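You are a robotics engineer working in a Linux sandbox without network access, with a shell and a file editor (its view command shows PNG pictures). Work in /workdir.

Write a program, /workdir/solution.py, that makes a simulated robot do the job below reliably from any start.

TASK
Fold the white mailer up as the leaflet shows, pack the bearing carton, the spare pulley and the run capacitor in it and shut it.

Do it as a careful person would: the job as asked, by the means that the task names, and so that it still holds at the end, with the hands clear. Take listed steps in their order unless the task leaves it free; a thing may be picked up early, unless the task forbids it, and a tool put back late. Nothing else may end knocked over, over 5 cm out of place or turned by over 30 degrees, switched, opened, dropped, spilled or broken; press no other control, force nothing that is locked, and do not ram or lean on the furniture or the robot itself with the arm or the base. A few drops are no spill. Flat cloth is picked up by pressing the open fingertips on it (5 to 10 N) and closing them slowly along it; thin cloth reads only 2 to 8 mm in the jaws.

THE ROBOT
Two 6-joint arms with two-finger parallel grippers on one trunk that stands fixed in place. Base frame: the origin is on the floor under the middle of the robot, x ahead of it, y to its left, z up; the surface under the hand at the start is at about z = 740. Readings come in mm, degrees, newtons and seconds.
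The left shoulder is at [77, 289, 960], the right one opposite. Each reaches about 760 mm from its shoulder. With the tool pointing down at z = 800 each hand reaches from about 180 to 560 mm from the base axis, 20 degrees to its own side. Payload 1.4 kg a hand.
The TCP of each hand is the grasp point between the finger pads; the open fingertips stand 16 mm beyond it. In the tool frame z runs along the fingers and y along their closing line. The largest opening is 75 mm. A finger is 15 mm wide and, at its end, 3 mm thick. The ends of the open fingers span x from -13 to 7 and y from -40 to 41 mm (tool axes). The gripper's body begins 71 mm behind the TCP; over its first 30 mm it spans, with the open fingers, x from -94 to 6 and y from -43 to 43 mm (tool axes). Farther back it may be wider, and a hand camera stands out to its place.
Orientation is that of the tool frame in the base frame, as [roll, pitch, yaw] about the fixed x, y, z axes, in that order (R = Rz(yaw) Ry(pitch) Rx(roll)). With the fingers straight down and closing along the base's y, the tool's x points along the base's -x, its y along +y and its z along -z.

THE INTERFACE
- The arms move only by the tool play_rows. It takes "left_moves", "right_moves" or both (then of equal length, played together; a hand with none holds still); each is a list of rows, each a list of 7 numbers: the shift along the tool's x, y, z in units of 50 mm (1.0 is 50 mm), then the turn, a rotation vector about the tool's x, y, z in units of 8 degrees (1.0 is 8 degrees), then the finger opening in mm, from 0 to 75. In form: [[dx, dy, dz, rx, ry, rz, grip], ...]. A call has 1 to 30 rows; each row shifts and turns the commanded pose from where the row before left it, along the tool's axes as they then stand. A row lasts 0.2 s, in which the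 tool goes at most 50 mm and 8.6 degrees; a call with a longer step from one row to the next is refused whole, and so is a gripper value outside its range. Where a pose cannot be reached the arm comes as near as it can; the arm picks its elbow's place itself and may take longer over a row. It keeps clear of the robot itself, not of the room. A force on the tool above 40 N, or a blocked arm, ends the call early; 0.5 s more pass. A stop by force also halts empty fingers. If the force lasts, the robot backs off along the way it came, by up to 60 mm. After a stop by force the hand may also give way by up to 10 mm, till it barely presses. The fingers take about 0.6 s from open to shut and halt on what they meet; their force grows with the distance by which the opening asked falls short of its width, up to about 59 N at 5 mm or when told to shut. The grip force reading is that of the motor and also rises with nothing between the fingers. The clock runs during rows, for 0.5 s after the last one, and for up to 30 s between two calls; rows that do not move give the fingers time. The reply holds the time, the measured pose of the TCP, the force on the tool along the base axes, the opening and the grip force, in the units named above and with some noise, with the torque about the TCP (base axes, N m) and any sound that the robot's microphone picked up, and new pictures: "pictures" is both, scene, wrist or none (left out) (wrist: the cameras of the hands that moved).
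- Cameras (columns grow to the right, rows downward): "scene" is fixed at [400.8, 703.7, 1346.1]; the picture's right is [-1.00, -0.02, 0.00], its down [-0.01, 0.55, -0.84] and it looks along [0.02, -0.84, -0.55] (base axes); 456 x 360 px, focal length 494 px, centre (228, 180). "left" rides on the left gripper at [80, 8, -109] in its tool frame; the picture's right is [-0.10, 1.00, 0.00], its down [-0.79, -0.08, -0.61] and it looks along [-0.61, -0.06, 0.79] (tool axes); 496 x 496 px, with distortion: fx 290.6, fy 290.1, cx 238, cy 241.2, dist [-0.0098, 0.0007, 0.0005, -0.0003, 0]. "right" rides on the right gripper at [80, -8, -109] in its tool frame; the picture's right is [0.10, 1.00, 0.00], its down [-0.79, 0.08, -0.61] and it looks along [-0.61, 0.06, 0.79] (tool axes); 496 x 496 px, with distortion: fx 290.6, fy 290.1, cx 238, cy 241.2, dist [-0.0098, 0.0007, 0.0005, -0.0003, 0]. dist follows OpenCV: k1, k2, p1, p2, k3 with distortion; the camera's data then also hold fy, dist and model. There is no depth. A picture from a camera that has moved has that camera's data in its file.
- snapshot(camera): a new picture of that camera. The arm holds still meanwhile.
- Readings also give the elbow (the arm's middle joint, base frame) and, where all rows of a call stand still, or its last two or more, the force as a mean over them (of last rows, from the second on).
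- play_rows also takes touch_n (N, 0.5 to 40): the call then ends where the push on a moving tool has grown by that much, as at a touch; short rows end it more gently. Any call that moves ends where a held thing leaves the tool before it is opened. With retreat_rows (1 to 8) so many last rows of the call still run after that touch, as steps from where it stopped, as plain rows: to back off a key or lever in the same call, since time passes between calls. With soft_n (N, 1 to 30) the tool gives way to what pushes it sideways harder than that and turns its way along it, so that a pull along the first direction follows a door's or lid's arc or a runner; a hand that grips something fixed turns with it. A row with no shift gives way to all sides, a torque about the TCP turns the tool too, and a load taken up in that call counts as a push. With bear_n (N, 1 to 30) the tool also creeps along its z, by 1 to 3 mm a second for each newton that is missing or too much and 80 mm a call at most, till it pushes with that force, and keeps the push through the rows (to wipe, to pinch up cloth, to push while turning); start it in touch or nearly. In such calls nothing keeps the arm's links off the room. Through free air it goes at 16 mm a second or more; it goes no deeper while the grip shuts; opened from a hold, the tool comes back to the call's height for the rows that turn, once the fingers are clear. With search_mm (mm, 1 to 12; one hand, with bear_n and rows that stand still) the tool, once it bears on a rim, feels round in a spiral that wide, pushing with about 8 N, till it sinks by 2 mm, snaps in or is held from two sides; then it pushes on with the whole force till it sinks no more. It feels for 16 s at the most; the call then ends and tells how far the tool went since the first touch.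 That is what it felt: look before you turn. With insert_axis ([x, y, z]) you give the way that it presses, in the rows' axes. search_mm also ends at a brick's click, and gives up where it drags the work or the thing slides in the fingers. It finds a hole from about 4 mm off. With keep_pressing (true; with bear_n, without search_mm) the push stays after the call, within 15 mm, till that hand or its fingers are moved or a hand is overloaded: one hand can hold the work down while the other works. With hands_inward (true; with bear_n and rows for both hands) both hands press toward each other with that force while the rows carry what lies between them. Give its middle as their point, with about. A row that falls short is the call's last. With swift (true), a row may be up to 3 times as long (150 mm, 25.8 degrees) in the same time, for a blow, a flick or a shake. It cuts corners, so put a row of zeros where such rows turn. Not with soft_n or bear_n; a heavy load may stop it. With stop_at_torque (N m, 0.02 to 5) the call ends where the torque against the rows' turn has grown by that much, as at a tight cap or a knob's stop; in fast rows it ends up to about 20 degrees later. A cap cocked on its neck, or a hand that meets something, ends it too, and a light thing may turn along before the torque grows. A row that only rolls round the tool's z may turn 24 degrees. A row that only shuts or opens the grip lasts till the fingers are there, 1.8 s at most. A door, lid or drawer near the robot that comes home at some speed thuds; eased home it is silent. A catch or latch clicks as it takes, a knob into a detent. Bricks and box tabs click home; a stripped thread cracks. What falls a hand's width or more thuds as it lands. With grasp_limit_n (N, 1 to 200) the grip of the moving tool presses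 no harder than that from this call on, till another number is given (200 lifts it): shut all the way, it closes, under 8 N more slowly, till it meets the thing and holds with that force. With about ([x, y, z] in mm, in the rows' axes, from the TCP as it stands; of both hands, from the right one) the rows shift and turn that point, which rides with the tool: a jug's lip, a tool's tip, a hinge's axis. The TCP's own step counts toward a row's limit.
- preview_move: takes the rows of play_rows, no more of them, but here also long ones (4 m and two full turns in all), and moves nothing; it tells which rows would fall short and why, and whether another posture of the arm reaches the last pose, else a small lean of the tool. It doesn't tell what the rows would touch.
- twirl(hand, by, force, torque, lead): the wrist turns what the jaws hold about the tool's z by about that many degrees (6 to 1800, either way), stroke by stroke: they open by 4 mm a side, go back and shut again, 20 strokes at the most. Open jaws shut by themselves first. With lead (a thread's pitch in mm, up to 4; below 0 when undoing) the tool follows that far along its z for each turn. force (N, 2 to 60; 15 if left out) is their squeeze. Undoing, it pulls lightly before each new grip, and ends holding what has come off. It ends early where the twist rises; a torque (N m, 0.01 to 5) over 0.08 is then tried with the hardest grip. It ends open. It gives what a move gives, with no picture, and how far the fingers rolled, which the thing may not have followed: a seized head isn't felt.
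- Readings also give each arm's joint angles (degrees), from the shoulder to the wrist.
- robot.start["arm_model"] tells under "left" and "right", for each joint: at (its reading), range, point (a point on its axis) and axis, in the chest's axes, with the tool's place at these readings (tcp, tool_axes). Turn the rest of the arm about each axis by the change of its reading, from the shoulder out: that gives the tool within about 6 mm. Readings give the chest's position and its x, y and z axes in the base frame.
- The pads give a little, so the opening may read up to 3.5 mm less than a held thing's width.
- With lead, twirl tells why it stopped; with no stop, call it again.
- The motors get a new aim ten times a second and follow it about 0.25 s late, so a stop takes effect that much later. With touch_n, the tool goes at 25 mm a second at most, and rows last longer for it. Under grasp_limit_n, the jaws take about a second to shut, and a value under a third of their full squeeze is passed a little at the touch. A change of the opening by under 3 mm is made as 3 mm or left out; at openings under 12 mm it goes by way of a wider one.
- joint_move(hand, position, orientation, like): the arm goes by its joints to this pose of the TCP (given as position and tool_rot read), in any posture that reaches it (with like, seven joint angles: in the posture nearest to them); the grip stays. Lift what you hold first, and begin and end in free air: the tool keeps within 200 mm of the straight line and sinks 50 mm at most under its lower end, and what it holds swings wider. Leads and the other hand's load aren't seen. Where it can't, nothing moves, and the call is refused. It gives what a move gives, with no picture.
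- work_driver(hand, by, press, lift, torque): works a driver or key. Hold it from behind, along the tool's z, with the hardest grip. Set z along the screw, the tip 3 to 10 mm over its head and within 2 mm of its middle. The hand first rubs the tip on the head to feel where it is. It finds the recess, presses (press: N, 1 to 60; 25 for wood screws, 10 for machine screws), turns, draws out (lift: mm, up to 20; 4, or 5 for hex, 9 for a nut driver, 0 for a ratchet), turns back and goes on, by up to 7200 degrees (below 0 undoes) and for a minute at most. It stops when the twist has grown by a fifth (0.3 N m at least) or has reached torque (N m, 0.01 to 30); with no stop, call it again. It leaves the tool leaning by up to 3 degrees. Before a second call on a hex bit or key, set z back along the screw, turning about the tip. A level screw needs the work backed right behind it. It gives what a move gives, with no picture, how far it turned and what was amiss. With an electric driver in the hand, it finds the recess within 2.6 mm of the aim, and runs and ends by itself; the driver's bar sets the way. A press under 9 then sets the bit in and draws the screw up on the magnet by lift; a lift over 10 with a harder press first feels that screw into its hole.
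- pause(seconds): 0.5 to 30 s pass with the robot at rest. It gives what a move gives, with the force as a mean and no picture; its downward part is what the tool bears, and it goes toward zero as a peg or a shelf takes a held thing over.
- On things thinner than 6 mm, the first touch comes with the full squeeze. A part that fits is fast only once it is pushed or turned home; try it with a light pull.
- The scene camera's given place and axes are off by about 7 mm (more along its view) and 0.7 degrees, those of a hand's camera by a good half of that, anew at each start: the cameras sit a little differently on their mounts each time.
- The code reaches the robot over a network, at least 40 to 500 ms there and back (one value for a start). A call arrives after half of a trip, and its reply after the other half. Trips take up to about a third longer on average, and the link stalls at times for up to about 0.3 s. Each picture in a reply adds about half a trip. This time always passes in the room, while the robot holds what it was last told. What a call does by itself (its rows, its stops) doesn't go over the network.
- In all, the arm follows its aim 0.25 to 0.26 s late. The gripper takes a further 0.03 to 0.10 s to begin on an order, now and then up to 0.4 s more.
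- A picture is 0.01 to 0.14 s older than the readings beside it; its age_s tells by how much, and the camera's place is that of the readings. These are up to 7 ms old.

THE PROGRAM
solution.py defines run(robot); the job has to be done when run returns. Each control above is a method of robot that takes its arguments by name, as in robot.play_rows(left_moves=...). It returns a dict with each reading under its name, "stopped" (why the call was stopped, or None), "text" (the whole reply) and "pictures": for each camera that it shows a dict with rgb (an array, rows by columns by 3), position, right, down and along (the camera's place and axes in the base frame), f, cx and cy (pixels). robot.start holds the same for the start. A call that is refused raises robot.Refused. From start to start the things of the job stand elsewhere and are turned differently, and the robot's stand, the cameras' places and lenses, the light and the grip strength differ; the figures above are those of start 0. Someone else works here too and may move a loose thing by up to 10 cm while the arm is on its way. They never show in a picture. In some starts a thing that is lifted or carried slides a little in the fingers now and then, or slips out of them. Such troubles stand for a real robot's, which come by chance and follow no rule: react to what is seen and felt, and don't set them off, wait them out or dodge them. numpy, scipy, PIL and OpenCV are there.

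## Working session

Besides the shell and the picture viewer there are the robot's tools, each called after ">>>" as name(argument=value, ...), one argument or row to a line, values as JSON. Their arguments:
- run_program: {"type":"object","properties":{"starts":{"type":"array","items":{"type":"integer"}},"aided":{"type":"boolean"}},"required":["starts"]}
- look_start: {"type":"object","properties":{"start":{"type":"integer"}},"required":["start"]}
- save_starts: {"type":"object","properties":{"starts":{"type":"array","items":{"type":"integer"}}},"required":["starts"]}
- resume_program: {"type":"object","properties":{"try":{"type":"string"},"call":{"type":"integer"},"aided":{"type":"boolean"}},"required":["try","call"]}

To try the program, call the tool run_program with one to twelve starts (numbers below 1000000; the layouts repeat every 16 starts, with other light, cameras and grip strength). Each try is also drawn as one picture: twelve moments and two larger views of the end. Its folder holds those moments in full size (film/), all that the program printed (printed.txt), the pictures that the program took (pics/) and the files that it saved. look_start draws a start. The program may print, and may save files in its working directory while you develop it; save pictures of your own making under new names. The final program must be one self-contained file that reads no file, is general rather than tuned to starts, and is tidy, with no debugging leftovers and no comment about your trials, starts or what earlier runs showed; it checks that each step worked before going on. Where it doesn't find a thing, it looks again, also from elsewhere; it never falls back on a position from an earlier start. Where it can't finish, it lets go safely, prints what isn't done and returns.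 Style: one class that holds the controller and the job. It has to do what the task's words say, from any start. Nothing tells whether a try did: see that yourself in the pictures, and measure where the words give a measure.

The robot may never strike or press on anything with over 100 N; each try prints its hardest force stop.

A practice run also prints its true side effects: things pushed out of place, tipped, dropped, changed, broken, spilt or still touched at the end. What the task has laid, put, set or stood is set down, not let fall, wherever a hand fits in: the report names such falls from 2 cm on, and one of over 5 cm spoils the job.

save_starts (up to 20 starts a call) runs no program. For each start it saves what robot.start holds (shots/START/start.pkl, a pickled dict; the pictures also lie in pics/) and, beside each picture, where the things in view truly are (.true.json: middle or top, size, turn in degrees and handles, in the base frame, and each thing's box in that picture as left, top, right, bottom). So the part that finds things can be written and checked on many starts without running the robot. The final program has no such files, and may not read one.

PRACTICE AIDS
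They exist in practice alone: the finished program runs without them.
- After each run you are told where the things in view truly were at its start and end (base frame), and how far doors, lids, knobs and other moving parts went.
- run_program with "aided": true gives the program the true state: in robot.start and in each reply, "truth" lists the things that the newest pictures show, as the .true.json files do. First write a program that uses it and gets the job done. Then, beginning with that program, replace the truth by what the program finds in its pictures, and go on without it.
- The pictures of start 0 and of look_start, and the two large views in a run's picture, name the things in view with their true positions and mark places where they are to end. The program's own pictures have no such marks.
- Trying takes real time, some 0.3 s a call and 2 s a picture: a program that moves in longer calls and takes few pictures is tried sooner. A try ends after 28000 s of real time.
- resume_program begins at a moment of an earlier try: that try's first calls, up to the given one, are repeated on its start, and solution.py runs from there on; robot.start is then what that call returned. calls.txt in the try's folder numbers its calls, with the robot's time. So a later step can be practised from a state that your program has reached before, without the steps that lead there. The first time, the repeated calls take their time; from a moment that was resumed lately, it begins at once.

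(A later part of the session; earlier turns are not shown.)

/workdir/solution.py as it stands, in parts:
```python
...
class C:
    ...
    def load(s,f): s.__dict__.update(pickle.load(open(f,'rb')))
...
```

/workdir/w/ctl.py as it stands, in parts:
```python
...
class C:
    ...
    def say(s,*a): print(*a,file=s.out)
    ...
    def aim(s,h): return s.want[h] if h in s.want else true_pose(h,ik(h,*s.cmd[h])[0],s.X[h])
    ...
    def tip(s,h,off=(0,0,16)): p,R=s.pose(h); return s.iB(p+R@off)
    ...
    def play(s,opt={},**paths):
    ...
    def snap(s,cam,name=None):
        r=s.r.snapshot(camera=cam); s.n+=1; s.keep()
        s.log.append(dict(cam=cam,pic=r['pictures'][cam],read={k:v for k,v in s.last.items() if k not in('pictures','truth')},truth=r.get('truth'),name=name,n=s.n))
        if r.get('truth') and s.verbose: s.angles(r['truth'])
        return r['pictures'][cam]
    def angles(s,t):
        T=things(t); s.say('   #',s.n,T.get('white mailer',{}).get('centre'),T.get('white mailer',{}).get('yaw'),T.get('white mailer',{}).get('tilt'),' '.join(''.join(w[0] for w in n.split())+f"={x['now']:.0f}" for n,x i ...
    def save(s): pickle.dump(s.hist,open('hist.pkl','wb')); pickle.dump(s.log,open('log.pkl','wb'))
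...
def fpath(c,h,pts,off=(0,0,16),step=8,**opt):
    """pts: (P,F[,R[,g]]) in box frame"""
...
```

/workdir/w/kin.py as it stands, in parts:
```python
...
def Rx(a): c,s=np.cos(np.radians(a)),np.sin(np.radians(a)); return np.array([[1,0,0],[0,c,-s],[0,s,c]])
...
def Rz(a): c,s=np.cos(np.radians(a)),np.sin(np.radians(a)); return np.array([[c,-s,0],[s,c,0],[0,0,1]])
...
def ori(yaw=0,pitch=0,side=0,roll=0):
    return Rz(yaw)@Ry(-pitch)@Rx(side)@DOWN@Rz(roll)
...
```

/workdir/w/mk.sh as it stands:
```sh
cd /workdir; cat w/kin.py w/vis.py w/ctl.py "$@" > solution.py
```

```bash
cd /workdir; cat w/kin.py w/vis.py
```

```text
import numpy as np, cv2, pickle, time
from scipy.spatial.transform import Rotation as Rot
np.set_printoptions(precision=1,suppress=True,linewidth=200)
def rpy(a): return Rot.from_euler('xyz',a,degrees=True).as_matrix()
def rv(v): return cv2.Rodrigues(np.radians(np.asarray(v,float)))[0]
def logR(R): return Rot.from_matrix(R).as_rotvec(degrees=True)
def Rx(a): c,s=np.cos(np.radians(a)),np.sin(np.radians(a)); return np.array([[1,0,0],[0,c,-s],[0,s,c]])
def Ry(a): c,s=np.cos(np.radians(a)),np.sin(np.radians(a)); return np.array([[c,0,s],[0,1,0],[-s,0,c]])
def Rz(a): c,s=np.cos(np.radians(a)),np.sin(np.radians(a)); return np.array([[c,-s,0],[s,c,0],[0,0,1]])
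DOWN=np.diag([-1.,1,-1]); R0=np.array([[0,0,1.],[0,1,0],[-1,0,0]])
SG={'left':1,'right':-1}
LO=np.array([-148,-88,-75,-88,-88,-118.]); HI=np.array([148,118,85,88,88,118.])
def ori(yaw=0,pitch=0,side=0,roll=0):
    return Rz(yaw)@Ry(-pitch)@Rx(side)@DOWN@Rz(roll)
def qread(h,a):
    s=SG[h]; return np.array([-s*a[0],a[1],a[3]-90,a[4],s*(a[5]-90),-s*a[6]])
def fk(h,q,allp=False):
    R=Rz(q[0]); S=np.array([60,300*SG[h],960.])+R@[20,0,0]
    R=R@Ry(q[1]); E=S+R@[0,0,264]
    R=R@Ry(q[2]); F=E+R@[245,0,60]
    R=R@Ry(q[3]); W=F+R@[74,0,0]
    R=R@Rz(q[4])@Rx(q[5])@R0; p=W+R@[44,0,166.3]
    return (p,R,S,E,F,W) if allp else (p,R)
def ik(h,p,R):
    W=p-R@[44,0,166.3]-np.array([60,300*SG[h],960.])
    yaw=np.degrees(np.arctan2(W[1],W[0])); M=Rz(-yaw)@R@R0.T
    b=np.degrees(np.arcsin(np.clip(M[1,0],-1,1))); ph=np.arctan2(-M[2,0],M[0,0])
    if ph<-np.pi/2: ph+=2*np.pi
    g=np.degrees(np.arctan2(-M[1,2],M[1,1]))
    r=np.hypot(W[0],W[1])-20-74*np.cos(ph); z=W[2]+74*np.sin(ph); d=np.hypot(r,z); L=252.24
    c=(d*d-264**2-L*L)/(2*264*L); e=np.arccos(np.clip(c,-1,1))
    q2=np.degrees(np.arctan2(r,z)-np.arctan2(L*np.sin(e),264+L*np.cos(e))); q3=np.degrees(e)-76.24
    q=np.array([yaw,q2,q3,np.degrees(ph)-q2-q3,b,g])
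    return q,min(np.min(q-LO),np.min(HI-q),(514-d)/2)
def jac(h,q,p):
    _,R,S,E,F,W=fk(h,q,True); ay=Rz(q[0])[:,1]
    A=np.array([[0,0,1],ay,ay,ay,np.cross((W-F)/74,ay),R[:,2]]); O=np.array([[60,300*SG[h],0],S,E,F,W,W])
    return np.c_[np.cross(A,p-O)/1000,A]
from scipy.ndimage import map_coordinates
from scipy.optimize import least_squares
TABLE=740.; CARD=3.
OUTLINE=[[(11,-121.6),(89,-121.6)],[(92,-119.6),(119.5,-117.7),(144.5,-104.3),(144.5,-66)],[(146,-60.4),(156,-60.4)],[(158,-56.4),(223.9,-53.2),(223.9,-43)],[(223.9,-19),(223.9,19)],[(223.9,43),(223.9,53.2),(158,56.4)],[(156,60.4),(146,60.4)],[(144.5,66),(144.5,104.6),(119.8,118.2),(96,120)],[(96,128.2),(106.5,135),(117.5,146),(126.2,157.7),(136.1,173.5),(136.1,211.8),(84,230.3)],[(77.6,239),(77.6,273),(74.8,283.5),(67,291.3),(56.5,294.2),(0,294.2)]]
CREASES=[[(0,-59),(85,-59)],[(0,59),(85,59)],[(0,121.9),(78,121.9)],[(0,237),(75,237)],[(90,-115),(90,-66)],[(90,66),(90,115)],[(82,130),(82,228)]]
def along(lines,step):
    P=[];N=[]
    for line in lines:
        for a,b in zip(np.array(line,float),np.array(line[1:],float)):
            l=np.linalg.norm(b-a); d=(b-a)/l
            for t in np.linspace(2.5,l-2.5,max(1,int(l/step))):
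                for s in (1,-1): P.append([s*(a+d*t)[0],(a+d*t)[1],0]); N.append([s*d[1],-d[0],0])
    return np.array(P),np.array(N)
EP,EN=along(OUTLINE,4); CP,CN=along(CREASES,5)
def camR(p):
    U,_,V=np.linalg.svd(np.c_[p['right'],p['down'],p['along']]); return U@V
def project(p,t,R,P):
    d=(P-t)@R; z=np.maximum(d[...,2],1); x=d[...,0]/z; y=d[...,1]/z
    if 'dist' in p:
        k=p['dist']; r2=np.minimum(x*x+y*y,4); s=1+k[0]*r2+k[1]*r2*r2
        x,y=x*s+2*k[2]*x*y+k[3]*(r2+2*x*x), y*s+k[2]*(r2+2*y*y)+2*k[3]*x*y
    return np.stack([p['f']*x+p['cx'],p.get('fy',p['f'])*y+p['cy']],-1)
def fit_blank(p,t,R,ranges=(45,30,18,10,5,3,3),sd=(10,4)):
    """camera pose (t,R) in the frame of the flat blank's top face"""
    im=cv2.GaussianBlur(p['rgb'].astype('f4'),(0,0),0.7); t0,Ra=t,R; pw=1/np.repeat(sd,3)**2.
    for rg in ranges:
        P,N=(np.r_[EP,CP],np.r_[EN,CN]) if rg<=5 else (EP,EN)
        uv=project(p,t,R,P); tn=project(p,t,R,P+np.cross([0,0,1],N))-uv; tn/=np.linalg.norm(tn,axis=1)[:,None]+1e-9
        n=np.c_[tn[:,1],-tn[:,0]]; n*=np.sign(np.sum(n*(project(p,t,R,P+N)-uv),1))[:,None]
        s=np.arange(-rg-4,rg+4.01,0.5); Q=uv[:,None,None]+n[:,None,None]*s[None,:,None,None]+tn[:,None,None]*np.array([-1.5,0,1.5])[:,None]
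        r,b=[map_coordinates(im[...,c],[Q[...,1],Q[...,0]],order=1,cval=np.nan).mean(-1) for c in (0,2)]
        gr=b[:,7:-9]-b[:,9:-7]; bi=b[:,2:-14]; bo=b[:,16:]; ro=r[:,16:]; ri=r[:,2:-14]
        ok=(ro/(bo+1)>1.3*ri/(bi+1))&(bi>1.3*bo)&(ro>0.45*ri)&(gr>6); k=len(EP)
        gr[k:]=(b[k:,:-16]+b[k:,16:])/2-(b[k:,8:-8]+b[k:,6:-10]+b[k:,10:-6])/3
        ok[k:]=((b[k:].min(1)>0.75*b[k:].max(1))&(b[k:].min(1)>75))[:,None]&(gr[k:]>3)
        gr=np.nan_to_num(gr); sc=gr*ok; k=np.clip(sc.argmax(1),1,sc.shape[1]-2); i=np.arange(len(P))
        a_,b_,c_=[gr[i,k+j] for j in(-1,0,1)]
        e=s[8:-8][k]+0.5*np.clip((a_-c_)/(2*(a_-2*b_+c_)-1e-6),-1,1); good=sc.max(1)>0
        if good.sum()<15: return None
        tgt=(uv+n*e[:,None])[good]; P=P[good]; n=n[good]
        for it in range(4):
            res=lambda x:np.sum((project(p,t+x[:3],rv(x[3:])@R,P)-tgt)*n,1)
            r0=res(np.zeros(6)); J=np.array([(res(d*1e-3)-r0)/1e-3 for d in np.eye(6)]).T
            w=1/(1+(r0/max(0.5,rg/6))**2); H=J.T@(J*w[:,None]); x0=np.r_[t-t0,logR(R@Ra.T)]; lam=pw*rg**2/3
            x=-np.linalg.solve(H+np.diag(lam),J.T@(w*r0)+lam*x0); t=t+x[:3]; R=rv(x[3:])@R
    return dict(t=t,R=R,H=H,n=int((abs(r0)<0.8).sum()),m=float(np.median(abs(r0))))
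MASSES=((1.47,1),(0.98,2),(0.47,3),(0.4,4),(0.7,5))
def wrist_torque(h,q):
    p,R,S,E,F,W=fk(h,q,True); ay=Rz(q[0])[:,1]; a5=np.cross((W-F)/74,ay); c=W+R@[5,0,75]
    m=lambda r,a:9.81e-3*np.cross(r,[0,0,-1])@a
    return np.array([0,0,0,0.7*m(c-F,ay)+0.6*m(W-F,ay),0.7*m(c-W,a5),0])
# x: mount shift(3) mount turn(3) joint offsets(6) base shift(3) base tilt(2) sag(2)
CAL_MEAN=np.r_[np.zeros(17),0.8,1.7]; CAL_SD=np.r_[2,2,2.5,.5,.5,.5,1.5,1.,1.,4,2,2,15,15,10,.7,.7,.3,.4]
def true_pose(h,q,x):
    p,R=fk(h,q+x[6:12]+np.r_[0,0,0,x[17:19],0]*wrist_torque(h,q)); B=np.array([60,300*SG[h],920.]); Q=rv([x[15],x[16],0])
    return Q@(p-B)+B+x[12:15],Q@R
def read_q(h,p,R,x):
    B=np.array([60,300*SG[h],920.]); Q=rv([x[15],x[16],0]); q=ik(h,Q.T@(p-B-x[12:15])+B,Q.T@R)[0]-x[6:12]
    return q-np.r_[0,0,0,x[17:19],0]*wrist_torque(h,q)
def cam_pose(h,q,x,mount):
    p,R=true_pose(h,q,x); return p+R@(mount[0]+x[:3]),R@mount[1]@rv(x[3:6])
def solve_cal(views,mounts,X,box):
    """views: (hand,q,fit). returns X, box"""
    W=[]
    for h,q,f in views:
        Cv=np.linalg.inv(f['H']/1.0+1e-6*np.eye(6))+np.diag([.5,.5,.5,.1,.1,.1])**2; W.append(np.linalg.cholesky(np.linalg.inv(Cv)).T)
    def res(z):
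        out=[(z[:19]-CAL_MEAN)/CAL_SD,(z[19:38]-CAL_MEAN)/CAL_SD]; Rb=Rz(z[40]); c=np.r_[z[38:40],TABLE+CARD]
        for (h,q,f),w in zip(views,W):
            t,R=cam_pose(h,q,z[:19] if h=='left' else z[19:38],mounts[h])
            out.append(w@np.r_[Rb.T@(t-c)-f['t'],logR(Rb.T@R@f['R'].T)])
        return np.concatenate(out)
    r=least_squares(res,np.r_[X['left'],X['right'],box],loss='soft_l1',f_scale=2,x_scale=np.r_[CAL_SD,CAL_SD,5,5,1],max_nfev=15); z=r.x
    return {'left':z[:19],'right':z[19:38]},z[38:],np.linalg.norm(r.fun[38:].reshape(-1,6),axis=1)
```

```bash
cd /workdir; cat w/ctl.py; cat w/e6.py; cat w/e7.py
```

```text
HANDS=('left','right'); KP=np.array([65,75,60,13,11,8.])
class C:
    def __init__(s,robot):
        s.r=robot; s.last=robot.start; s.n=0; s.log=[]; s.verbose=True; s.out=open('out.txt','w',buffering=1)
        s.X={h:CAL_MEAN.copy() for h in HANDS}; s.cq={h:s.q(h) for h in HANDS}; s.grip={h:75. for h in HANDS}; s.mount={}; s.box=None; s.views=[]; s.hist=[]; s.want={}; s.force={h:np.zeros(3) for h in HANDS}
        for h in HANDS:
            p=robot.start.get('pictures',{}).get(h)
            if p is not None: pt,Rt=s.meas(h); s.mount[h]=(Rt.T@(p['position']-pt),Rt.T@camR(p))
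        s.cmd={h:s.meas(h) for h in HANDS}
    def say(s,*a): print(*a,file=s.out)
    def meas(s,h): return np.array(s.last[h+'_position'],float),rpy(s.last[h+'_tool_rot'])
    def q(s,h): return ik(h,*s.meas(h))[0]
    def pose(s,h): return true_pose(h,s.q(h),s.X[h])
    def aim(s,h): return s.want[h] if h in s.want else true_pose(h,ik(h,*s.cmd[h])[0],s.X[h])
    def B(s,P): return Rz(s.box[2])@np.asarray(P,float)+[s.box[0],s.box[1],TABLE]
    def iB(s,P): return Rz(-s.box[2])@(P-[s.box[0],s.box[1],TABLE])
    def tip(s,h,off=(0,0,16)): p,R=s.pose(h); return s.iB(p+R@off)
    def keep(s):
        pickle.dump({k:getattr(s,k) for k in ('X','cmd','grip','mount','box','n','views','want','force')},open(f'st{s.n}.pkl','wb'))
    def load(s,f): s.__dict__.update(pickle.load(open(f,'rb')))
    def play(s,opt={},**paths):
        n=max(len(v) for v in paths.values()); rows={}
        for h,path in paths.items():
            path=list(path)+[path[-1]]*(n-len(path)); out=[]; p0,R0=s.cmd[h]
            for p,R,g,*F in path:
                s.want[h]=(p,R); q=read_q(h,p,R,s.X[h]); s.force[h]=F[0] if F else np.zeros(3)
                if F: pp,RR=fk(h,q); q=q+np.degrees(jac(h,q,pp+RR@[0,0,16])[:,:3]@F[0]/KP)
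                p,R=fk(h,q)
                if ik(h,p,R)[1]<0: s.say('UNREACHABLE',h,p,ik(h,p,R))
                out.append([float(x) for x in (*(R0.T@(p-p0)/50),*(logR(R0.T@R)/8),g)]); p0,R0=p,R
            rows[h+'_moves']=out; s.cmd[h]=(p0,R0); s.grip[h]=g
        for i in range(0,n,30):
            s.last=s.r.play_rows(**{k:v[i:i+30] for k,v in rows.items()},**opt); s.n+=1
            extra=[l for l in s.last['text'].split('\n') if not l.startswith(('left_','right_','time','chest','left joints','right joints','stops so far'))]
            if extra: s.say('TXT',extra)
            if s.last['stopped'] or 'out of reach' in s.last['text']:
                for h in paths: s.cmd[h]=s.meas(h); s.want.pop(h); s.force[h]=np.zeros(3)
                break
        if s.verbose:
          for h in paths:
            p,R=s.pose(h); s.say(s.n,h[0],'tip',s.tip(h),'err',Rz(-s.box[2])@(p-s.aim(h)[0]),'F',Rz(-s.box[2])@np.array(s.last[h+'_ft_force']),'g',s.last[h+'_finger_gap'])
        s.keep()
        for h in paths: s.hist.append((h,ik(h,*s.cmd[h])[0],s.q(h),s.last[h+'_ft_force'],s.last[h+'_moment']))
        return s.last
    def line(s,h,p,R=None,g=None,step=30,astep=7,frm=None):
        p0,R0=frm[:2] if frm else s.aim(h); p=np.array(p,float); R=R0 if R is None else R; g=(frm[2] if frm else s.grip[h]) if g is None else g
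        w=logR(R0.T@R); n=int(max(1,np.ceil(np.linalg.norm(p-p0)/step),np.ceil(np.linalg.norm(w)/astep)))
        return [(p0+(p-p0)*t,R0@rv(w*t),g) for t in np.arange(1,n+1)/n]
    def jline(s,h,p,R,g=None):
        q0=ik(h,*s.cmd[h])[0]; q1=read_q(h,np.array(p,float),R,s.X[h]); g=s.grip[h] if g is None else g
        for n in range(1,200):
            P=[fk(h,q0+(q1-q0)*t) for t in np.arange(n+1)/n]
            if all(np.linalg.norm(a[0]-b[0])<40 and np.linalg.norm(logR(a[1].T@b[1]))<8 for a,b in zip(P,P[1:])): break
        return [(*true_pose(h,q0+(q1-q0)*t,s.X[h]),g) for t in np.arange(1,n+1)/n]
    def go(s,h,p,R=None,g=None,step=30,hold=0,**opt):
        P=s.line(h,p,R,g,step); return s.play(opt,**{h:P+P[-1:]*hold})
    def jgo(s,h,p,R,g=None,**opt): return s.play(opt,**{h:s.jline(h,p,R,g)})
    def snap(s,cam,name=None):
        r=s.r.snapshot(camera=cam); s.n+=1; s.keep()
        s.log.append(dict(cam=cam,pic=r['pictures'][cam],read={k:v for k,v in s.last.items() if k not in('pictures','truth')},truth=r.get('truth'),name=name,n=s.n))
        if r.get('truth') and s.verbose: s.angles(r['truth'])
        return r['pictures'][cam]
    def angles(s,t):
        T=things(t); s.say('   #',s.n,T.get('white mailer',{}).get('centre'),T.get('white mailer',{}).get('yaw'),T.get('white mailer',{}).get('tilt'),' '.join(''.join(w[0] for w in n.split())+f"={x['now']:.0f}" for n,x in sorted(T.items()) if 'now' in x and abs(x['now'])>0.6))
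    def save(s): pickle.dump(s.hist,open('hist.pkl','wb')); pickle.dump(s.log,open('log.pkl','wb'))
    def margin(s,h,p,R):
        q=read_q(h,p,R,s.X[h]); return ik(h,*fk(h,q))[1] if ik(h,p,R)[1]>-10 else -10
    def view(s,h,pic):
        Rb=Rz(s.box[2]); t,R=cam_pose(h,s.q(h),s.X[h],s.mount[h])
        f=fit_blank(pic,s.iB(t)-[0,0,CARD],Rb.T@R)
        if f: s.say('view',h,f['n'],round(f['m'],2))
        if f and f['n']>70 and f['m']<0.5:
            s.views.append((h,s.q(h),f)); s.X,s.box,r=solve_cal(s.views,s.mount,s.X,s.box); return r
    def calibrate(s):
        v=s.verbose; s.verbose=False
        park={'left':([280,380,950],ori(0)),'right':([280,-400,950],ori(0))}
        for h in HANDS: s.view(h,s.r.start['pictures'][h])
        s.play(**{h:s.jline(h,*park[h]) for h in HANDS})
        for h in ('right','left'):
            ctr=s.B([0,30,0]); az=np.degrees(np.arctan2(ctr[1]-300*SG[h],ctr[0]-60))
            for roll,pitch,side in ((-90,0,0),(-60,-10,25),(-40,15,-25),(0,-20,0),(0,15,0),(45,-10,-25),(60,15,20),(90,0,0)):
                best=None
                for dp in (0,10,20,30):
                  for dist in (270,240,300):
                    for sh in (0,-40,40,-80):
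                        R=ori(az,pitch+dp,side,roll); cam=ctr+Rz(az)@[sh,0,0]-R@np.array([-0.42,0,0.9])*dist; p=cam-R@[80,0,-109]
                        if best is None and s.margin(h,p,R)>6 and p[2]>820 and cam[0]>215 and p[0]>200: best=(p,R)
                if best: s.jgo(h,*best); r=s.view(h,s.snap(h))
            s.jgo(h,*park[h])
        s.say('cal',s.X,s.box,solve_cal(s.views,s.mount,s.X,s.box)[2]); s.keep(); s.verbose=v; s.say('n',s.n)
def things(t):
    if isinstance(t,dict): t=t.get('things',t)
    return {x['name'].replace('white mailer ',''):x for x in t}
def bori(c,az,pitch=0,side=0,roll=0): return ori(c.box[2]+az,pitch,side,roll)
def tipto(c,h,P,R=None,g=None,off=(0,0,16),j=False,**k):
    R=c.aim(h)[1] if R is None else R
    return (c.jgo if j else c.go)(h,c.B(P)-R@off,R,g,**k)
def tippath(c,h,pts,off=(0,0,16),step=10,**opt):
    P=[]; f=(*c.aim(h),c.grip[h])
    for x in pts:
        R=x[1] if len(x)>1 and x[1] is not None else f[1]
        P+=c.line(h,c.B(x[0])-R@off,R,x[2] if len(x)>2 else None,step=step,frm=f); f=P[-1]
    return c.play(opt,**{h:P})
def fpath(c,h,pts,off=(0,0,16),step=8,**opt):
    """pts: (P,F[,R[,g]]) in box frame"""
    P=[]; f=(*c.aim(h),c.grip[h]); F0=c.force[h]
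    for x in pts:
        R=x[2] if len(x)>2 and x[2] is not None else f[1]; F1=Rz(c.box[2])@np.array(x[1],float)
        st=min(step,max(1e-3,np.linalg.norm(c.B(x[0])-R@off-f[0]))/max(1,np.ceil(np.linalg.norm(F1-F0)/2.5))*1.001)
        L=c.line(h,c.B(x[0])-R@off,R,x[3] if len(x)>3 else None,step=st,frm=f,astep=5); n=max(len(L),int(np.ceil(np.linalg.norm(F1-F0)/2.5))); L=L+L[-1:]*(n-len(L))
        P+=[(*l,F0+(F1-F0)*(i+1)/n) for i,l in enumerate(L)]; f=P[-1]; F0=F1
    return c.play(opt,**{h:P})
def run(robot):
    c=C(robot); c.load('/workdir/runs/010_start0/st52.pkl'); h='right'; c.verbose=False
    Rb=Rz(c.box[2]); s=np.sign((Rb@ori(180))[:,1]@Rb[:,1]); F=[0,0,-12]
    def mv(a,g,gg=None,**k):
        fpath(c,h,[([35,-57.5,4],F,Rb@Rx(-a)@ori(180),g)],off=(-3,s*(g if gg is None else gg)/2,16),**k)
        G=c.last[h+'_finger_gap']; c.say(c.n,'roll',a,'gap',G,c.last[h+'_grasp_force'],c.tip(h,(-3,s*G/2,16)),c.tip(h,(-3,-s*G/2,16)))
    def see(): c.snap(h); c.angles(c.log[-1]['truth'])
    for top in (25,25,25):
        mv(15,72); see(); mv(-2.3,72); see()
        mv(-2.3,0,62,grasp_limit_n=8); see(); G=c.last[h+'_finger_gap']
        if G<40: break
        mv(top,0,G); see()
    for g in (30,15,6): mv(0,g,grasp_limit_n=20); see()
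    mv(0,0,3); see()
    for a in (15,30):
        mv(a,0,3); see(); mv(0,0,3); mv(0,40,3); see(); mv(0,0,3)
    c.save()
def run(robot):
    c=C(robot); c.load('/workdir/runs/011_start0/st70.pkl'); h='right'; c.verbose=False
    c.box[:2]+=[-1,3]
    def see(h): c.snap(h); c.angles(c.log[-1]['truth'])
    fpath(c,h,[([35,-92,15],[0,0,0]),([35,-80,50],[0,0,0]),([50,35,50],[0,0,0],bori(c,200,0,0,0)@Rx(0),0)],grasp_limit_n=200)
    fpath(c,h,[([50,35,3],[0,0,0]),([50,35,3],[0,0,-15])])
    h='left'; R=bori(c,90,38,0,90); off=(-3,0,16)
    tipto(c,h,[-45,-135,50],R,0,j=True,off=off)
    fpath(c,h,[([-45,-135,5],[0,0,0]),([-45,-130,2],[0,0,0])],off=off); c.say(c.tip(h,off))
    fpath(c,h,[([-45,-105,2],[0,0,0])],off=off); c.say(c.tip(h,off)); see(h)
    def at(a,r=48): return [-45,-59-r*np.cos(np.radians(a))-4*np.sin(np.radians(a)),1.5+r*np.sin(np.radians(a))-4*np.cos(np.radians(a))]
    cur=10
    for top in (50,75,100,130,160,185):
        fpath(c,h,[(at(a),[0,0,0]) for a in np.arange(cur,top+1,5)],off=off); c.say(top,c.tip(h,off),np.array(at(top)),Rz(-c.box[2])@c.last[h+'_ft_force']); see(h)
        cur=max(top-75,8)
        fpath(c,h,[(at(a),[0,0,0]) for a in np.arange(top,cur-1,-5)],off=off); see(h)
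    robot.pause(seconds=25); c.n+=1; see(h)
    c.save()
```

View /workdir/start0/pics/000_scene.png

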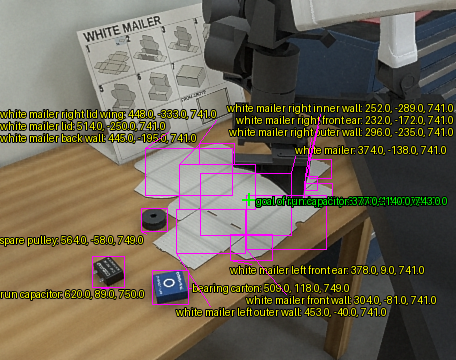

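View /workdir/w/all_scene.png

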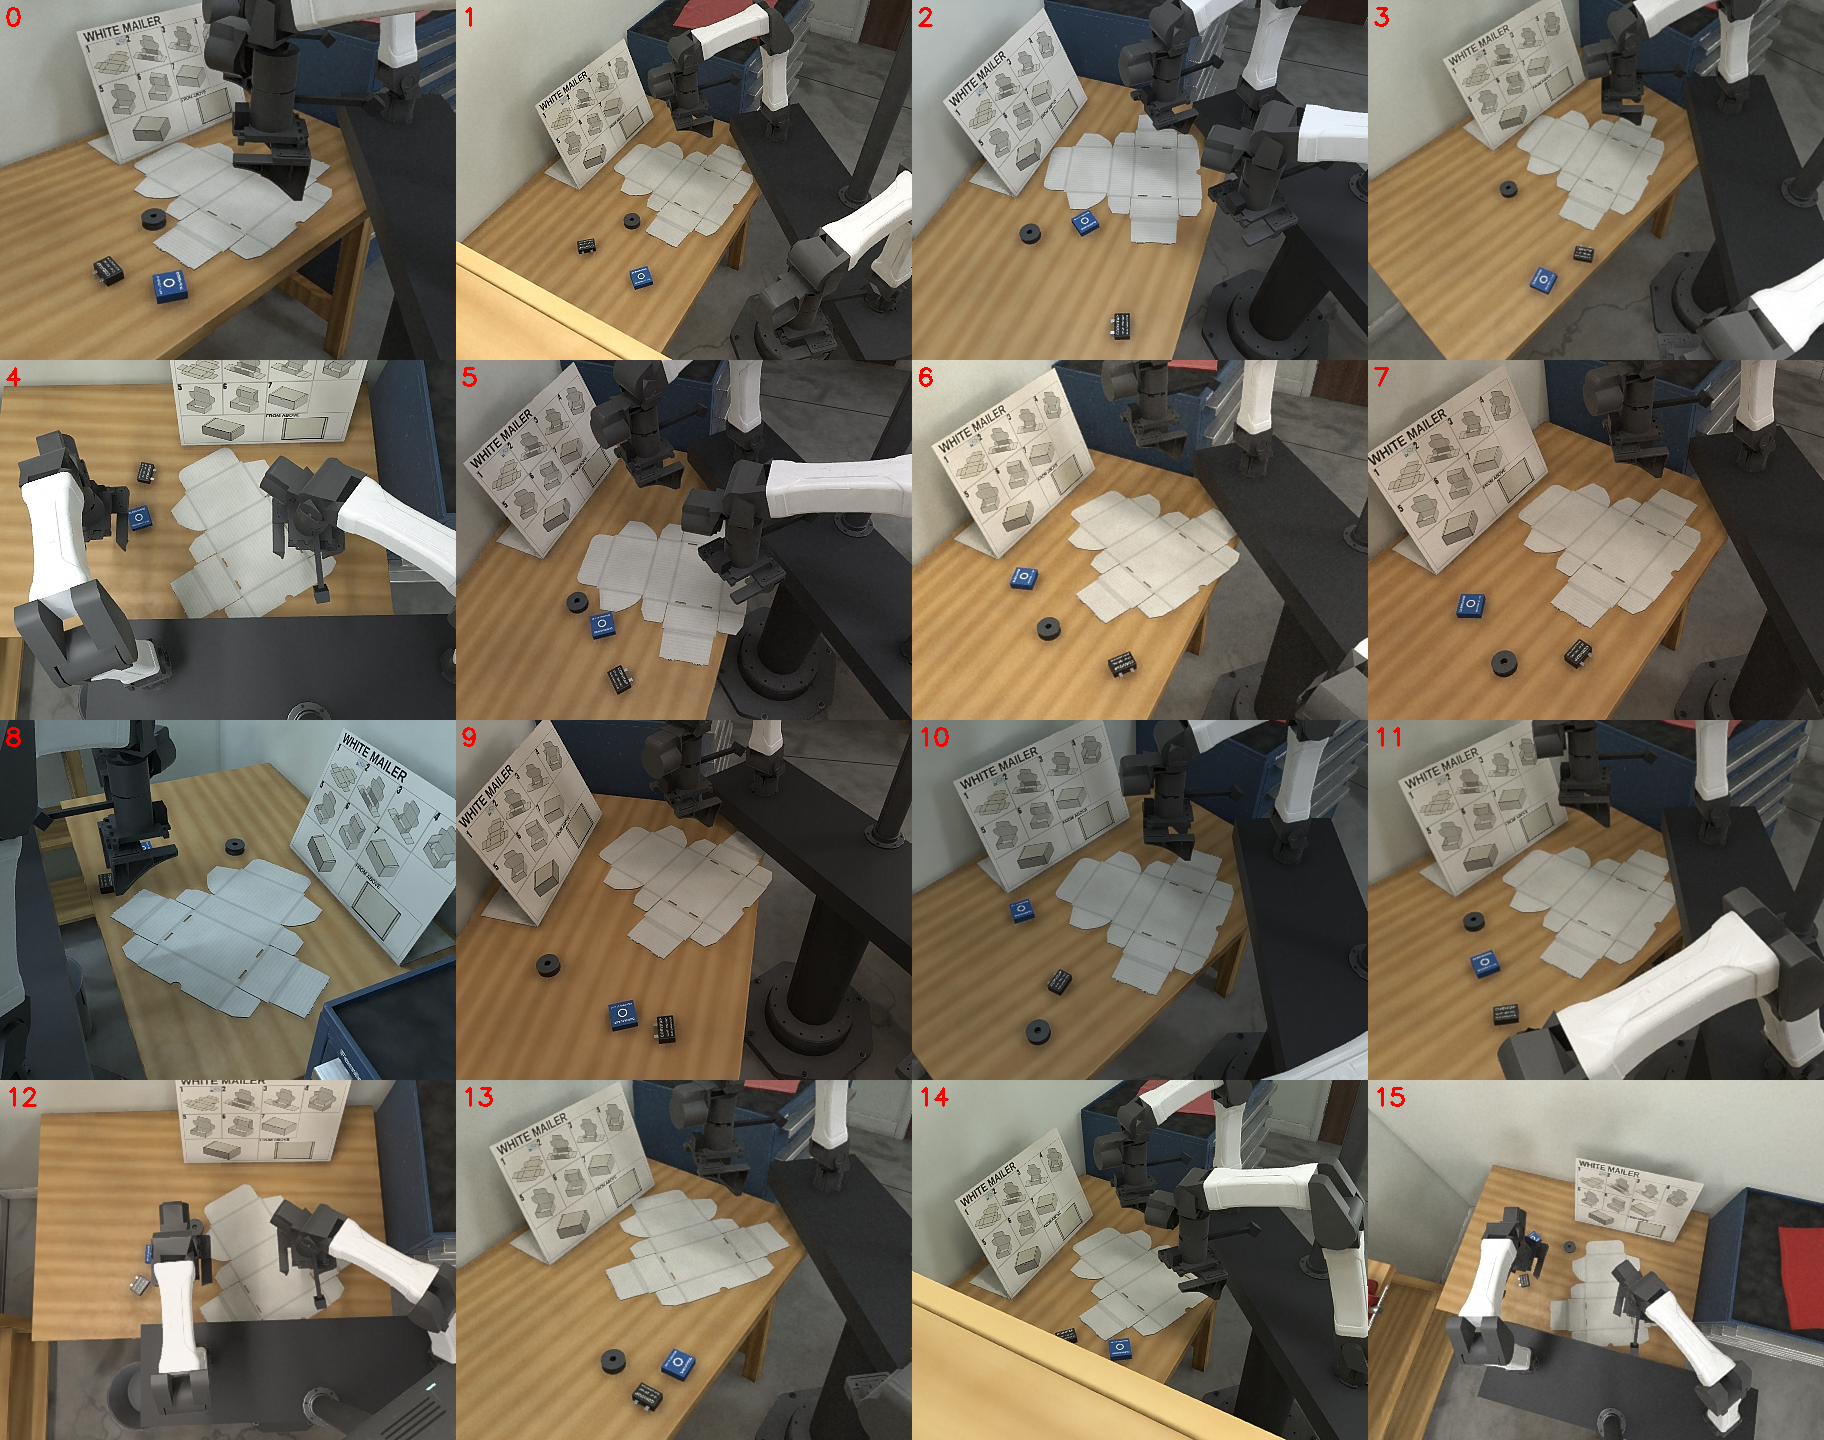

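```bash
cd /workdir; ls runs/012_start0 runs/012_start0/* | head -60; ls pics; cat shots/0/pics/*right*.true.json | head -c 7000; cat w/ortho.py
```

```text
runs/012_start0/calls.txt
runs/012_start0/film.png
runs/012_start0/hist.pkl
runs/012_start0/log.pkl
runs/012_start0/out.txt
runs/012_start0/printed.txt
runs/012_start0/solution.py
runs/012_start0/st100.pkl
runs/012_start0/st102.pkl
runs/012_start0/st71.pkl
runs/012_start0/st72.pkl
runs/012_start0/st73.pkl
runs/012_start0/st74.pkl
runs/012_start0/st75.pkl
runs/012_start0/st76.pkl
runs/012_start0/st77.pkl
runs/012_start0/st78.pkl
runs/012_start0/st79.pkl
runs/012_start0/st80.pkl
runs/012_start0/st81.pkl
runs/012_start0/st82.pkl
runs/012_start0/st83.pkl
runs/012_start0/st84.pkl
runs/012_start0/st85.pkl
runs/012_start0/st86.pkl
runs/012_start0/st87.pkl
runs/012_start0/st88.pkl
runs/012_start0/st89.pkl
runs/012_start0/st90.pkl
runs/012_start0/st91.pkl
runs/012_start0/st92.pkl
runs/012_start0/st93.pkl
runs/012_start0/st94.pkl
runs/012_start0/st95.pkl
runs/012_start0/st96.pkl
runs/012_start0/st97.pkl
runs/012_start0/st98.pkl
runs/012_start0/st99.pkl

runs/012_start0:
calls.txt
film
film.png
hist.pkl
log.pkl
out.txt
pics
printed.txt
solution.py
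st100.pkl
st102.pkl
st71.pkl
st72.pkl
st73.pkl
st74.pkl
st75.pkl
st76.pkl
st77.pkl
st78.pkl
st79.pkl
{"time_s": 0.0, "things": [{"name": "white mailer", "centre": [374.0, -138.0, 741.0], "size": [186.0, 118.0, 3.0], "yaw": -129.0, "tilt": 0, "foot_top_z": [740.0, 743.0], "box": [165, -3, 364, 209]}, {"name": "bearing carton", "centre": [509.0, 118.0, 749.0], "size": [50.0, 50.0, 18.0], "yaw": 107.0, "tilt": 0, "foot_top_z": [740.0, 758.0], "box": [404, 221, 455, 259]}, {"name": "white mailer inside", "top": [377.0, -140.0, 743.0], "size": [142.0, 91.0], "yaw": -129.0}, {"name": "spare pulley", "centre": [564.0, -58.0, 749.0], "size": [48.0, 48.0, 19.0], "yaw": -30.0, "tilt": 0, "foot_top_z": [740.0, 759.0], "box": [284, 244, 302, 274]}, {"name": "run capacitor", "centre": [620.0, 89.0, 750.0], "size": [48.0, 40.0, 20.0], "yaw": -49.0, "tilt": 0, "foot_top_z": [740.0, 760.0], "box": [370, 272, 395, 293]}, {"name": "white mailer right outer wall", "centre": [296.0, -235.0, 741.0], "moves": "turns", "axis": [-0.78, 0.63, 0.0], "pivot": [316.0, -210.0, 741.0], "now": -0.0, "shut_open": [90.0, 0.0], "box": [106, -20, 251, 104]}, {"name": "white mailer back wall", "centre": [445.0, -195.0, 741.0], "moves": "turns", "axis": [-0.63, -0.78, 0.0], "pivot": [420.0, -175.0, 741.0], "now": -0.0, "shut_open": [90.0, 0.0], "box": [134, 107, 280, 234]}, {"name": "white mailer left front ear", "centre": [378.0, 9.0, 741.0], "handles": [[394.0, 22.0, 741.0]], "moves": "turns", "axis": [0.78, -0.63, 0.0], "pivot": [360.0, -10.0, 741.0], "now": -0.0, "shut_open": [90.0, 0.0], "box": [365, 108, 425, 174]}, {"name": "white mailer right back ear", "centre": [371.0, -284.0, 741.0], "handles": [[355.0, -298.0, 741.0]], "moves": "turns", "axis": [-0.78, 0.63, 0.0], "pivot": [389.0, -265.0, 741.0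], "now": 0.0, "shut_open": [90.0, 0.0], "box": [96, 69, 166, 147]}, {"name": "white mailer right wall top", "centre": [274.0, -262.0, 741.0], "moves": "turns", "axis": [-0.78, 0.63, 0.0], "pivot": [276.0, -259.0, 741.0], "now": 0.0, "shut_open": [90.0, 0.0], "box": [103, -19, 152, 50]}, {"name": "white mailer front wall", "centre": [304.0, -81.0, 741.0], "moves": "turns", "axis": [0.63, 0.78, 0.0], "pivot": [328.0, -101.0, 741.0], "now": 0.0, "shut_open": [90.0, 0.0], "box": [254, -20, 418, 147]}, {"name": "white mailer right front ear", "centre": [232.0, -172.0, 741.0], "handles": [[222.0, -191.0, 741.0]], "moves": "turns", "axis": [-0.78, 0.63, 0.0], "pivot": [247.0, -150.0, 741.0], "now": -0.0, "shut_open": [90.0, 0.0], "box": [244, -20, 271, -2]}, {"name": "white mailer right inner wall", "centre": [252.0, -289.0, 741.0], "handles": [[238.0, -307.0, 741.0]], "moves": "turns", "axis": [-0.78, 0.63, 0.0], "pivot": [272.0, -265.0, 741.0], "now": 0.0, "shut_open": [90.0, 0.0], "box": [36, -19, 140, 45]}, {"name": "white mailer left outer wall", "centre": [453.0, -40.0, 741.0], "moves": "turns", "axis": [0.78, -0.63, 0.0], "pivot": [433.0, -65.0, 741.0], "now": -0.0, "shut_open": [90.0, 0.0], "box": [283, 149, 390, 229]}, {"name": "white mailer lid", "centre": [514.0, -250.0, 741.0], "moves": "turns", "axis": [-0.63, -0.78, 0.0], "pivot": [469.0, -214.0, 741.0], "now": -0.0, "shut_open": [90.0, 0.0], "box": [92, 154, 242, 270]}, {"name": "white mailer right lid wing", "centre": [448.0, -333.0, 741.0], "handles": [[443.0, -358.0, 741.0]], "moves": "turns", "axis": [-0.78, 0.63, 0.0], "pivot": [461.0, -313.0, 741.0], "now": 0.0, "shut_open": [90.0, 0.0], "box": [59, 145, 138, 208]}]}import pickle, numpy as np, cv2
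from PIL import Image
def proj(p,P):
    d=P-p['position']; z=d@p['along']; x=d@p['right']/z; y=d@p['down']/z
    if 'dist' in p:
        k=p['dist']; r2=x*x+y*y; s=1+k[0]*r2+k[1]*r2*r2
        x,y=x*s+2*k[2]*x*y+k[3]*(r2+2*x*x), y*s+k[2]*(r2+2*y*y)+2*k[3]*x*y
    return np.where(z>0,p['f']*x+p['cx'],-9),p.get('fy',p['f'])*y+p['cy']
if __name__=='__main__':
  ims=[]
  for s in range(16):
    d=pickle.load(open(f'shots/{s}/start.pkl','rb'))
    sc=3.2
    xs=1200-np.arange(400)*sc; ys=750-np.arange(480)*sc
    P=np.stack(np.broadcast_arrays(xs[:,None],ys[None,:],740.),-1)
    out=np.zeros((400,480,3),np.uint8)
    for c in ['left','right','scene']:
        p=d['pictures'][c]; u,v=proj(p,P)
        im=cv2.remap(p['rgb'],u.astype('f4'),v.astype('f4'),cv2.INTER_LINEAR)
        m=(im.max(-1)>60)|((out.max(-1)==0))
        out[m]=im[m]
    f=lambda x,y:(int((750-y)/sc),int((1200-x)/sc))
    for y in (300,-300):
        cv2.circle(out,f(60,y),5,(255,0,0),-1); cv2.circle(out,f(60,y),int(535/sc),(255,0,0),1)
    cv2.drawMarker(out,f(330,0),(0,255,0))
    cv2.putText(out,str(s),(5,25),0,0.8,(255,255,0),2)
    ims.append(out)
  Image.fromarray(np.vstack([np.hstack(ims[i*4:i*4+4]) for i in range(4)])).save(f'w/ortho.png')
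```

```bash
cd /workdir; sed -n '/^def run/,$p' runs/010_start0/solution.py; cat runs/010_start0/out.txt | sed 's/  */ /g' | cut -c1-200 | head -40; cat runs/011_start0/out.txt | sed 's/  */ /g' | cut -c1-200 | head -40; python3 - <<'E'
import json,glob
for f in glob.glob('shots/0/pics/*.true.json'):
    for t in json.load(open(f))['things']:
        if 'handles' in t or 'goal' in str(t): print(t['name'],t.get('handles'),t.get('pivot'))
E
```

```text
def run(robot):
    c=C(robot); c.load('/workdir/runs/004_start0/st35.pkl'); h='right'
    Rb=Rz(c.box[2]); R=Rb@Rx(2.3)@ori(180); s=np.sign(R[:,1]@Rb[:,1]); off=(-3,s*37.5,16)
    P=[35,-50.5,0]
    tipto(c,h,[35,-50.5,50],R,75,j=True,off=off)
    tipto(c,h,[35,-50.5,12],off=off); c.say(c.tip(h,off))
    tipto(c,h,[35,-50.5,4],off=off); c.say(c.tip(h,off))
    fpath(c,h,[([35,-50.5,4],[0,0,-12])],off=off); c.say(c.tip(h,off)); c.snap(h)
    fpath(c,h,[([35,-50.5,4],[0,0,-12],None,0)],off=off,grasp_limit_n=8); c.say(c.tip(h,off),c.last[h+'_grasp_force']); c.snap(h)
    for a in (3,6,10,15,20,30):
        fpath(c,h,[([35,-50.5,4],[0,0,-12],Rb@Rx(-a)@ori(180))],off=off); c.say(a,c.tip(h,off),c.tip(h,(-3,-s*35,16)),c.last[h+'_grasp_force']); c.snap(h)
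    fpath(c,h,[([35,-50.5,4],[0,0,-12],None,75)],off=off); c.snap(h)
    fpath(c,h,[([35,-50.5,4],[0,0,0]),([35,-45,50],[0,0,0])],off=off); c.snap(h)
    c.save()
36 r tip [ 36.8 -88. 49.3] err [-1.1 -0. 0.8] F [0.1 0.7 0.4] g 75.0
37 r tip [ 35.9 -87.8 11.4] err [-2. 0.1 0.9] F [-0.6 0.3 0.8] g 75.0
[ 32.7 -50.4 12.9]
38 r tip [ 36.2 -88.1 3.7] err [-1.7 -0.1 1.2] F [0.1 0.2 0.7] g 75.0
[ 33.1 -50.7 5.2]
39 r tip [ 36. -88.5 1.9] err [-1.9 -0.6 -0.6] F [-1.9 1.2 12.2] g 75.0
[ 32.8 -51.1 3.5]
 # 40 [374.0, -138.0, 741.0] -129.0 0 
41 r tip [ 36. -88.7 1.9] err [-1.9 -0.8 -0.6] F [-1.4 -1.5 13.4] g 65.1
[ 33. -51.2 3.6] 6.2
 # 42 [374.0, -137.0, 742.0] -129.0 0 
43 r tip [ 35.7 -88.7 4.3] err [-2.2 -1.3 -1.6] F [-0.8 -2.8 13.2] g 64.8
3 [ 32.6 -51.3 3.5] [ 32.7 -123.7 5.1] 5.1
 # 44 [374.0, -137.0, 742.0] -129.0 0 fw=4
45 r tip [ 35.5 -88.4 6.4] err [-2.3 -1. -1.5] F [ 0.1 -2.1 11. ] g 62.4
6 [ 32.3 -51.1 3.3] [ 32.7 -123.3 9.3] 8.4
 # 46 [374.0, -138.0, 741.0] -129.0 0 fw=7
47 r tip [ 35.1 -87.9 8.7] err [-2.6 -0.7 -1.8] F [-0.1 -2.9 13. ] g 62.1
10 [ 32. -50.8 2.9] [ 32.3 -122.5 14.2] 7.4
 # 48 [374.0, -138.0, 741.0] -129.0 0 fw=11
49 r tip [ 35.2 -86.7 11.4] err [-2.6 -0.4 -2.2] F [-0.7 -2.8 9.2] g 62.1
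15 [ 32. -50.3 2.6] [ 32.4 -120.7 19.7] 6.8
 # 50 [374.0, -138.0, 741.0] -129.0 0 fw=16
51 r tip [ 34.9 -85.4 14. ] err [-3. -0. -2.7] F [ 0.3 -3.6 10.5] g 61.8
20 [ 31.6 -49.9 2. ] [ 32.2 -118.6 25.3] 5.6
 # 52 [374.0, -138.0, 741.0] -129.0 0 fw=22
53 r tip [ 34.5 -76.8 13.5] err [-3.3 5.7 -8.9] F [-0.2 -1. 7.8] g 41.1
30 [ 30.4 -43.8 -4. ] [ 32.6 -107.7 30. ] 0.1
 # 54 [374.0, -137.0, 742.0] -129.0 0 fw=6
55 r tip [ 34.3 -89.5 22.4] err [-3.4 -6.2 -0.5] F [ 0.2 -2.4 12.6] g 74.1
 # 56 [374.0, -137.0, 742.0] -129.0 0 fw=6
57 r tip [ 38.6 -79.9 66.7] err [ 0.6 -2.4 -2.1] F [ 0.2 0.1 -1.1] g 75.0
 # 58 [375.0, -138.0, 742.0] -129.0 0 fw=6
53 roll 15 gap 71.4 0.0 [ 31.8 -56.5 4.1] [ 32.3 -125.6 22.2]
 # 54 [375.0, -138.0, 742.0] -129.0 0 fw=4
55 roll -2.3 gap 71.7 0.0 [ 32.5 -57.6 3.8] [ 32.6 -129.2 0.8]
 # 56 [375.0, -138.0, 742.0] -129.0 0 fw=4
57 roll -2.3 gap 61.5 6.5 [ 32.4 -60.2 3.4] [ 32.7 -121.7 0.8]
 # 58 [373.0, -137.0, 742.0] -129.0 0 fw=4
59 roll 25 gap 46.5 0.2 [ 30.6 -60.6 4.2] [ 31.5 -103.2 22.7]
 # 60 [374.0, -136.0, 742.0] -129.0 0 fw=4
61 roll 15 gap 71.7 0.1 [ 30.9 -60.5 4.3] [ 31.4 -129.7 23.2]
 # 62 [374.0, -136.0, 742.0] -129.0 0 fw=4
63 roll -2.3 gap 72.0 0.0 [ 31.6 -61.7 3.8] [ 31.8 -133.7 1.9]
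 # 64 [374.0, -136.0, 742.0] -129.0 0 fw=4
65 roll -2.3 gap 58.5 9.6 [ 31.3 -63.7 3.7] [ 31.6 -122.1 1.3]
 # 66 [373.0, -135.0, 742.0] -129.0 0 fw=4
67 roll 25 gap 58.5 9.4 [ 30.4 -60.9 4.5] [ 31. -114.1 29. ]
 # 68 [373.0, -135.0, 741.0] -129.0 0 fw=31
69 roll 15 gap 71.1 0.0 [ 31.5 -60.5 3.6] [ 32.1 -129. 22.4]
 # 70 [373.0, -135.0, 742.0] -129.0 0 fw=9
71 roll -2.3 gap 71.4 0.0 [ 32.4 -62. 3.7] [ 32.2 -133.4 1.7]
 # 72 [373.0, -135.0, 742.0] -129.0 0 fw=9
73 roll -2.3 gap 59.1 14.6 [ 32.4 -63.6 3.9] [ 32.6 -122.6 1.4]
 # 74 [372.0, -135.0, 742.0] -129.0 0 fw=9
75 roll 25 gap 56.4 8.2 [ 31. -62.1 5.6] [ 31.6 -113.3 29.2]
 # 76 [373.0, -135.0, 741.0] -129.0 0 fw=37
77 roll 0 gap 56.4 17.3 [ 31.4 -63.8 5. ] [ 31.7 -120. 8.9]
 # 78 [373.0, -135.0, 741.0] -129.0 0 fw=16
79 roll 0 gap 54.6 17.5 [ 31.7 -54. 5.3] [ 31.6 -108.6 8.1]
 # 80 [382.0, -143.0, 742.0] -129.0 0 fw=15
81 roll 0 gap 54.6 17.6 [ 31.5 -53.7 5.3] [ 31.5 -108.3 8.1]
 # 82 [382.0, -143.0, 742.0] -129.0 0 fw=15
83 roll 0 gap 54.6 17.3 [ 31.4 -53.6 5.4] [ 31.4 -108.1 8.5]
 # 84 [382.0, -143.0, 742.0] -129.0 0 fw=16
85 roll 15 gap 54.6 16.7 [ 31.3 -51.7 6.2] [ 31.5 -103.6 23.3]
 # 86 [382.0, -143.0, 742.0] -129.0 0 fw=31
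87 roll 0 gap 54.6 17.1 [ 31.5 -52.9 5.3] [ 31.5 -107.3 9.8]
88 roll 0 gap 54.3 16.5 [ 31.6 -53. 5.3] [ 31.5 -107.1 9.8]
 # 89 [382.0, -143.0, 742.0] -129.0 0 fw=17
90 roll 0 gap 54.3 16.1 [ 31.6 -52.8 5.4] [ 31.7 -106.9 9.7]
91 roll 30 gap 54.3 16.0 [ 30.9 -49.5 7.1] [ 31.3 -95.1 36.6]
 # 92 [382.0, -143.0, 741.0] -129.0 0 fw=46
white mailer left front ear [[394.0, 22.0, 741.0]] [360.0, -10.0, 741.0]
white mailer right back ear [[355.0, -298.0, 741.0]] [389.0, -265.0, 741.0]
white mailer right front ear [[222.0, -191.0, 741.0]] [247.0, -150.0, 741.0]
white mailer right inner wall [[238.0, -307.0, 741.0]] [272.0, -265.0, 741.0]
white mailer right lid wing [[443.0, -358.0, 741.0]] [461.0, -313.0, 741.0]
white mailer left front ear [[394.0, 22.0, 741.0]] [360.0, -10.0, 741.0]
white mailer right back ear [[355.0, -298.0, 741.0]] [389.0, -265.0, 741.0]
white mailer right front ear [[222.0, -191.0, 741.0]] [247.0, -150.0, 741.0]
white mailer right inner wall [[238.0, -307.0, 741.0]] [272.0, -265.0, 741.0]
white mailer right lid wing [[443.0, -358.0, 741.0]] [461.0, -313.0, 741.0]
white mailer left front ear [[394.0, 22.0, 741.0]] [360.0, -10.0, 741.0]
white mailer right back ear [[355.0, -298.0, 741.0]] [389.0, -265.0, 741.0]
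white mailer right front ear [[222.0, -191.0, 741.0]] [247.0, -150.0, 741.0]
white mailer right inner wall [[238.0, -307.0, 741.0]] [272.0, -265.0, 741.0]
white mailer right lid wing [[443.0, -358.0, 741.0]] [461.0, -313.0, 741.0]
```

```bash
cd /workdir; cat > w/e8.py <<'E'
def run(robot):
    c=C(robot); c.load('/workdir/runs/011_start0/st70.pkl'); h='right'; c.verbose=False
    Rb=Rz(c.box[2]); s=np.sign((Rb@ori(180))[:,1]@Rb[:,1]); Z=[0,0,0]; X=20
    T=lambda t:Rb@Rx(t)@ori(180)
    def see(m=''):
        G=c.last[h+'_finger_gap']; c.snap(h); c.say(m,'gap',G,c.last[h+'_grasp_force'],'lo',c.tip(h,(-3,-s*G/2,16)),'F',Rb.T@c.last[h+'_ft_force'],'M',Rb.T@c.last[h+'_moment']*100); c.angles(c.log[-1]['truth'])
    fpath(c,h,[([35,-92,15],Z),([35,-110,40],Z)],grasp_limit_n=200)
    g=24; lo=(-3,-s*g/2,16)
    fpath(c,h,[([X,-130,30],Z,T(50),g),([X,-130,8],Z),([X,-127,2.5],[0,0,-2])],off=lo); see('pre')
    fpath(c,h,[([X,-108,2.5],[0,0,-2])],off=lo,step=4); see('in')
    fpath(c,h,[([X,-112,8],[0,0,0],None,0)],off=(-3,0,16),step=2); c.play(**{h:[(*c.aim(h),0)]*3}); see('shut')
    def arc(a0,a1,r,g,F=0):
        fpath(c,h,[([X,-59-r*np.cos(np.radians(a)),1.5+r*np.sin(np.radians(a))],[0,0,-F],T(90-a),g) for a in np.linspace(a0,a1,int(abs(a1-a0)/5)+1)],off=(-3,0,16))
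    arc(40,60,50,0); see(60)
    arc(60,90,50,0); see(90)
    arc(90,60,50,0); see(60)
    arc(60,60,50,60); c.play(**{h:[(*c.aim(h),60)]*3}); see('open')
    c.save()
E
sh w/mk.sh w/e8.py
```

```text
(no output)
```

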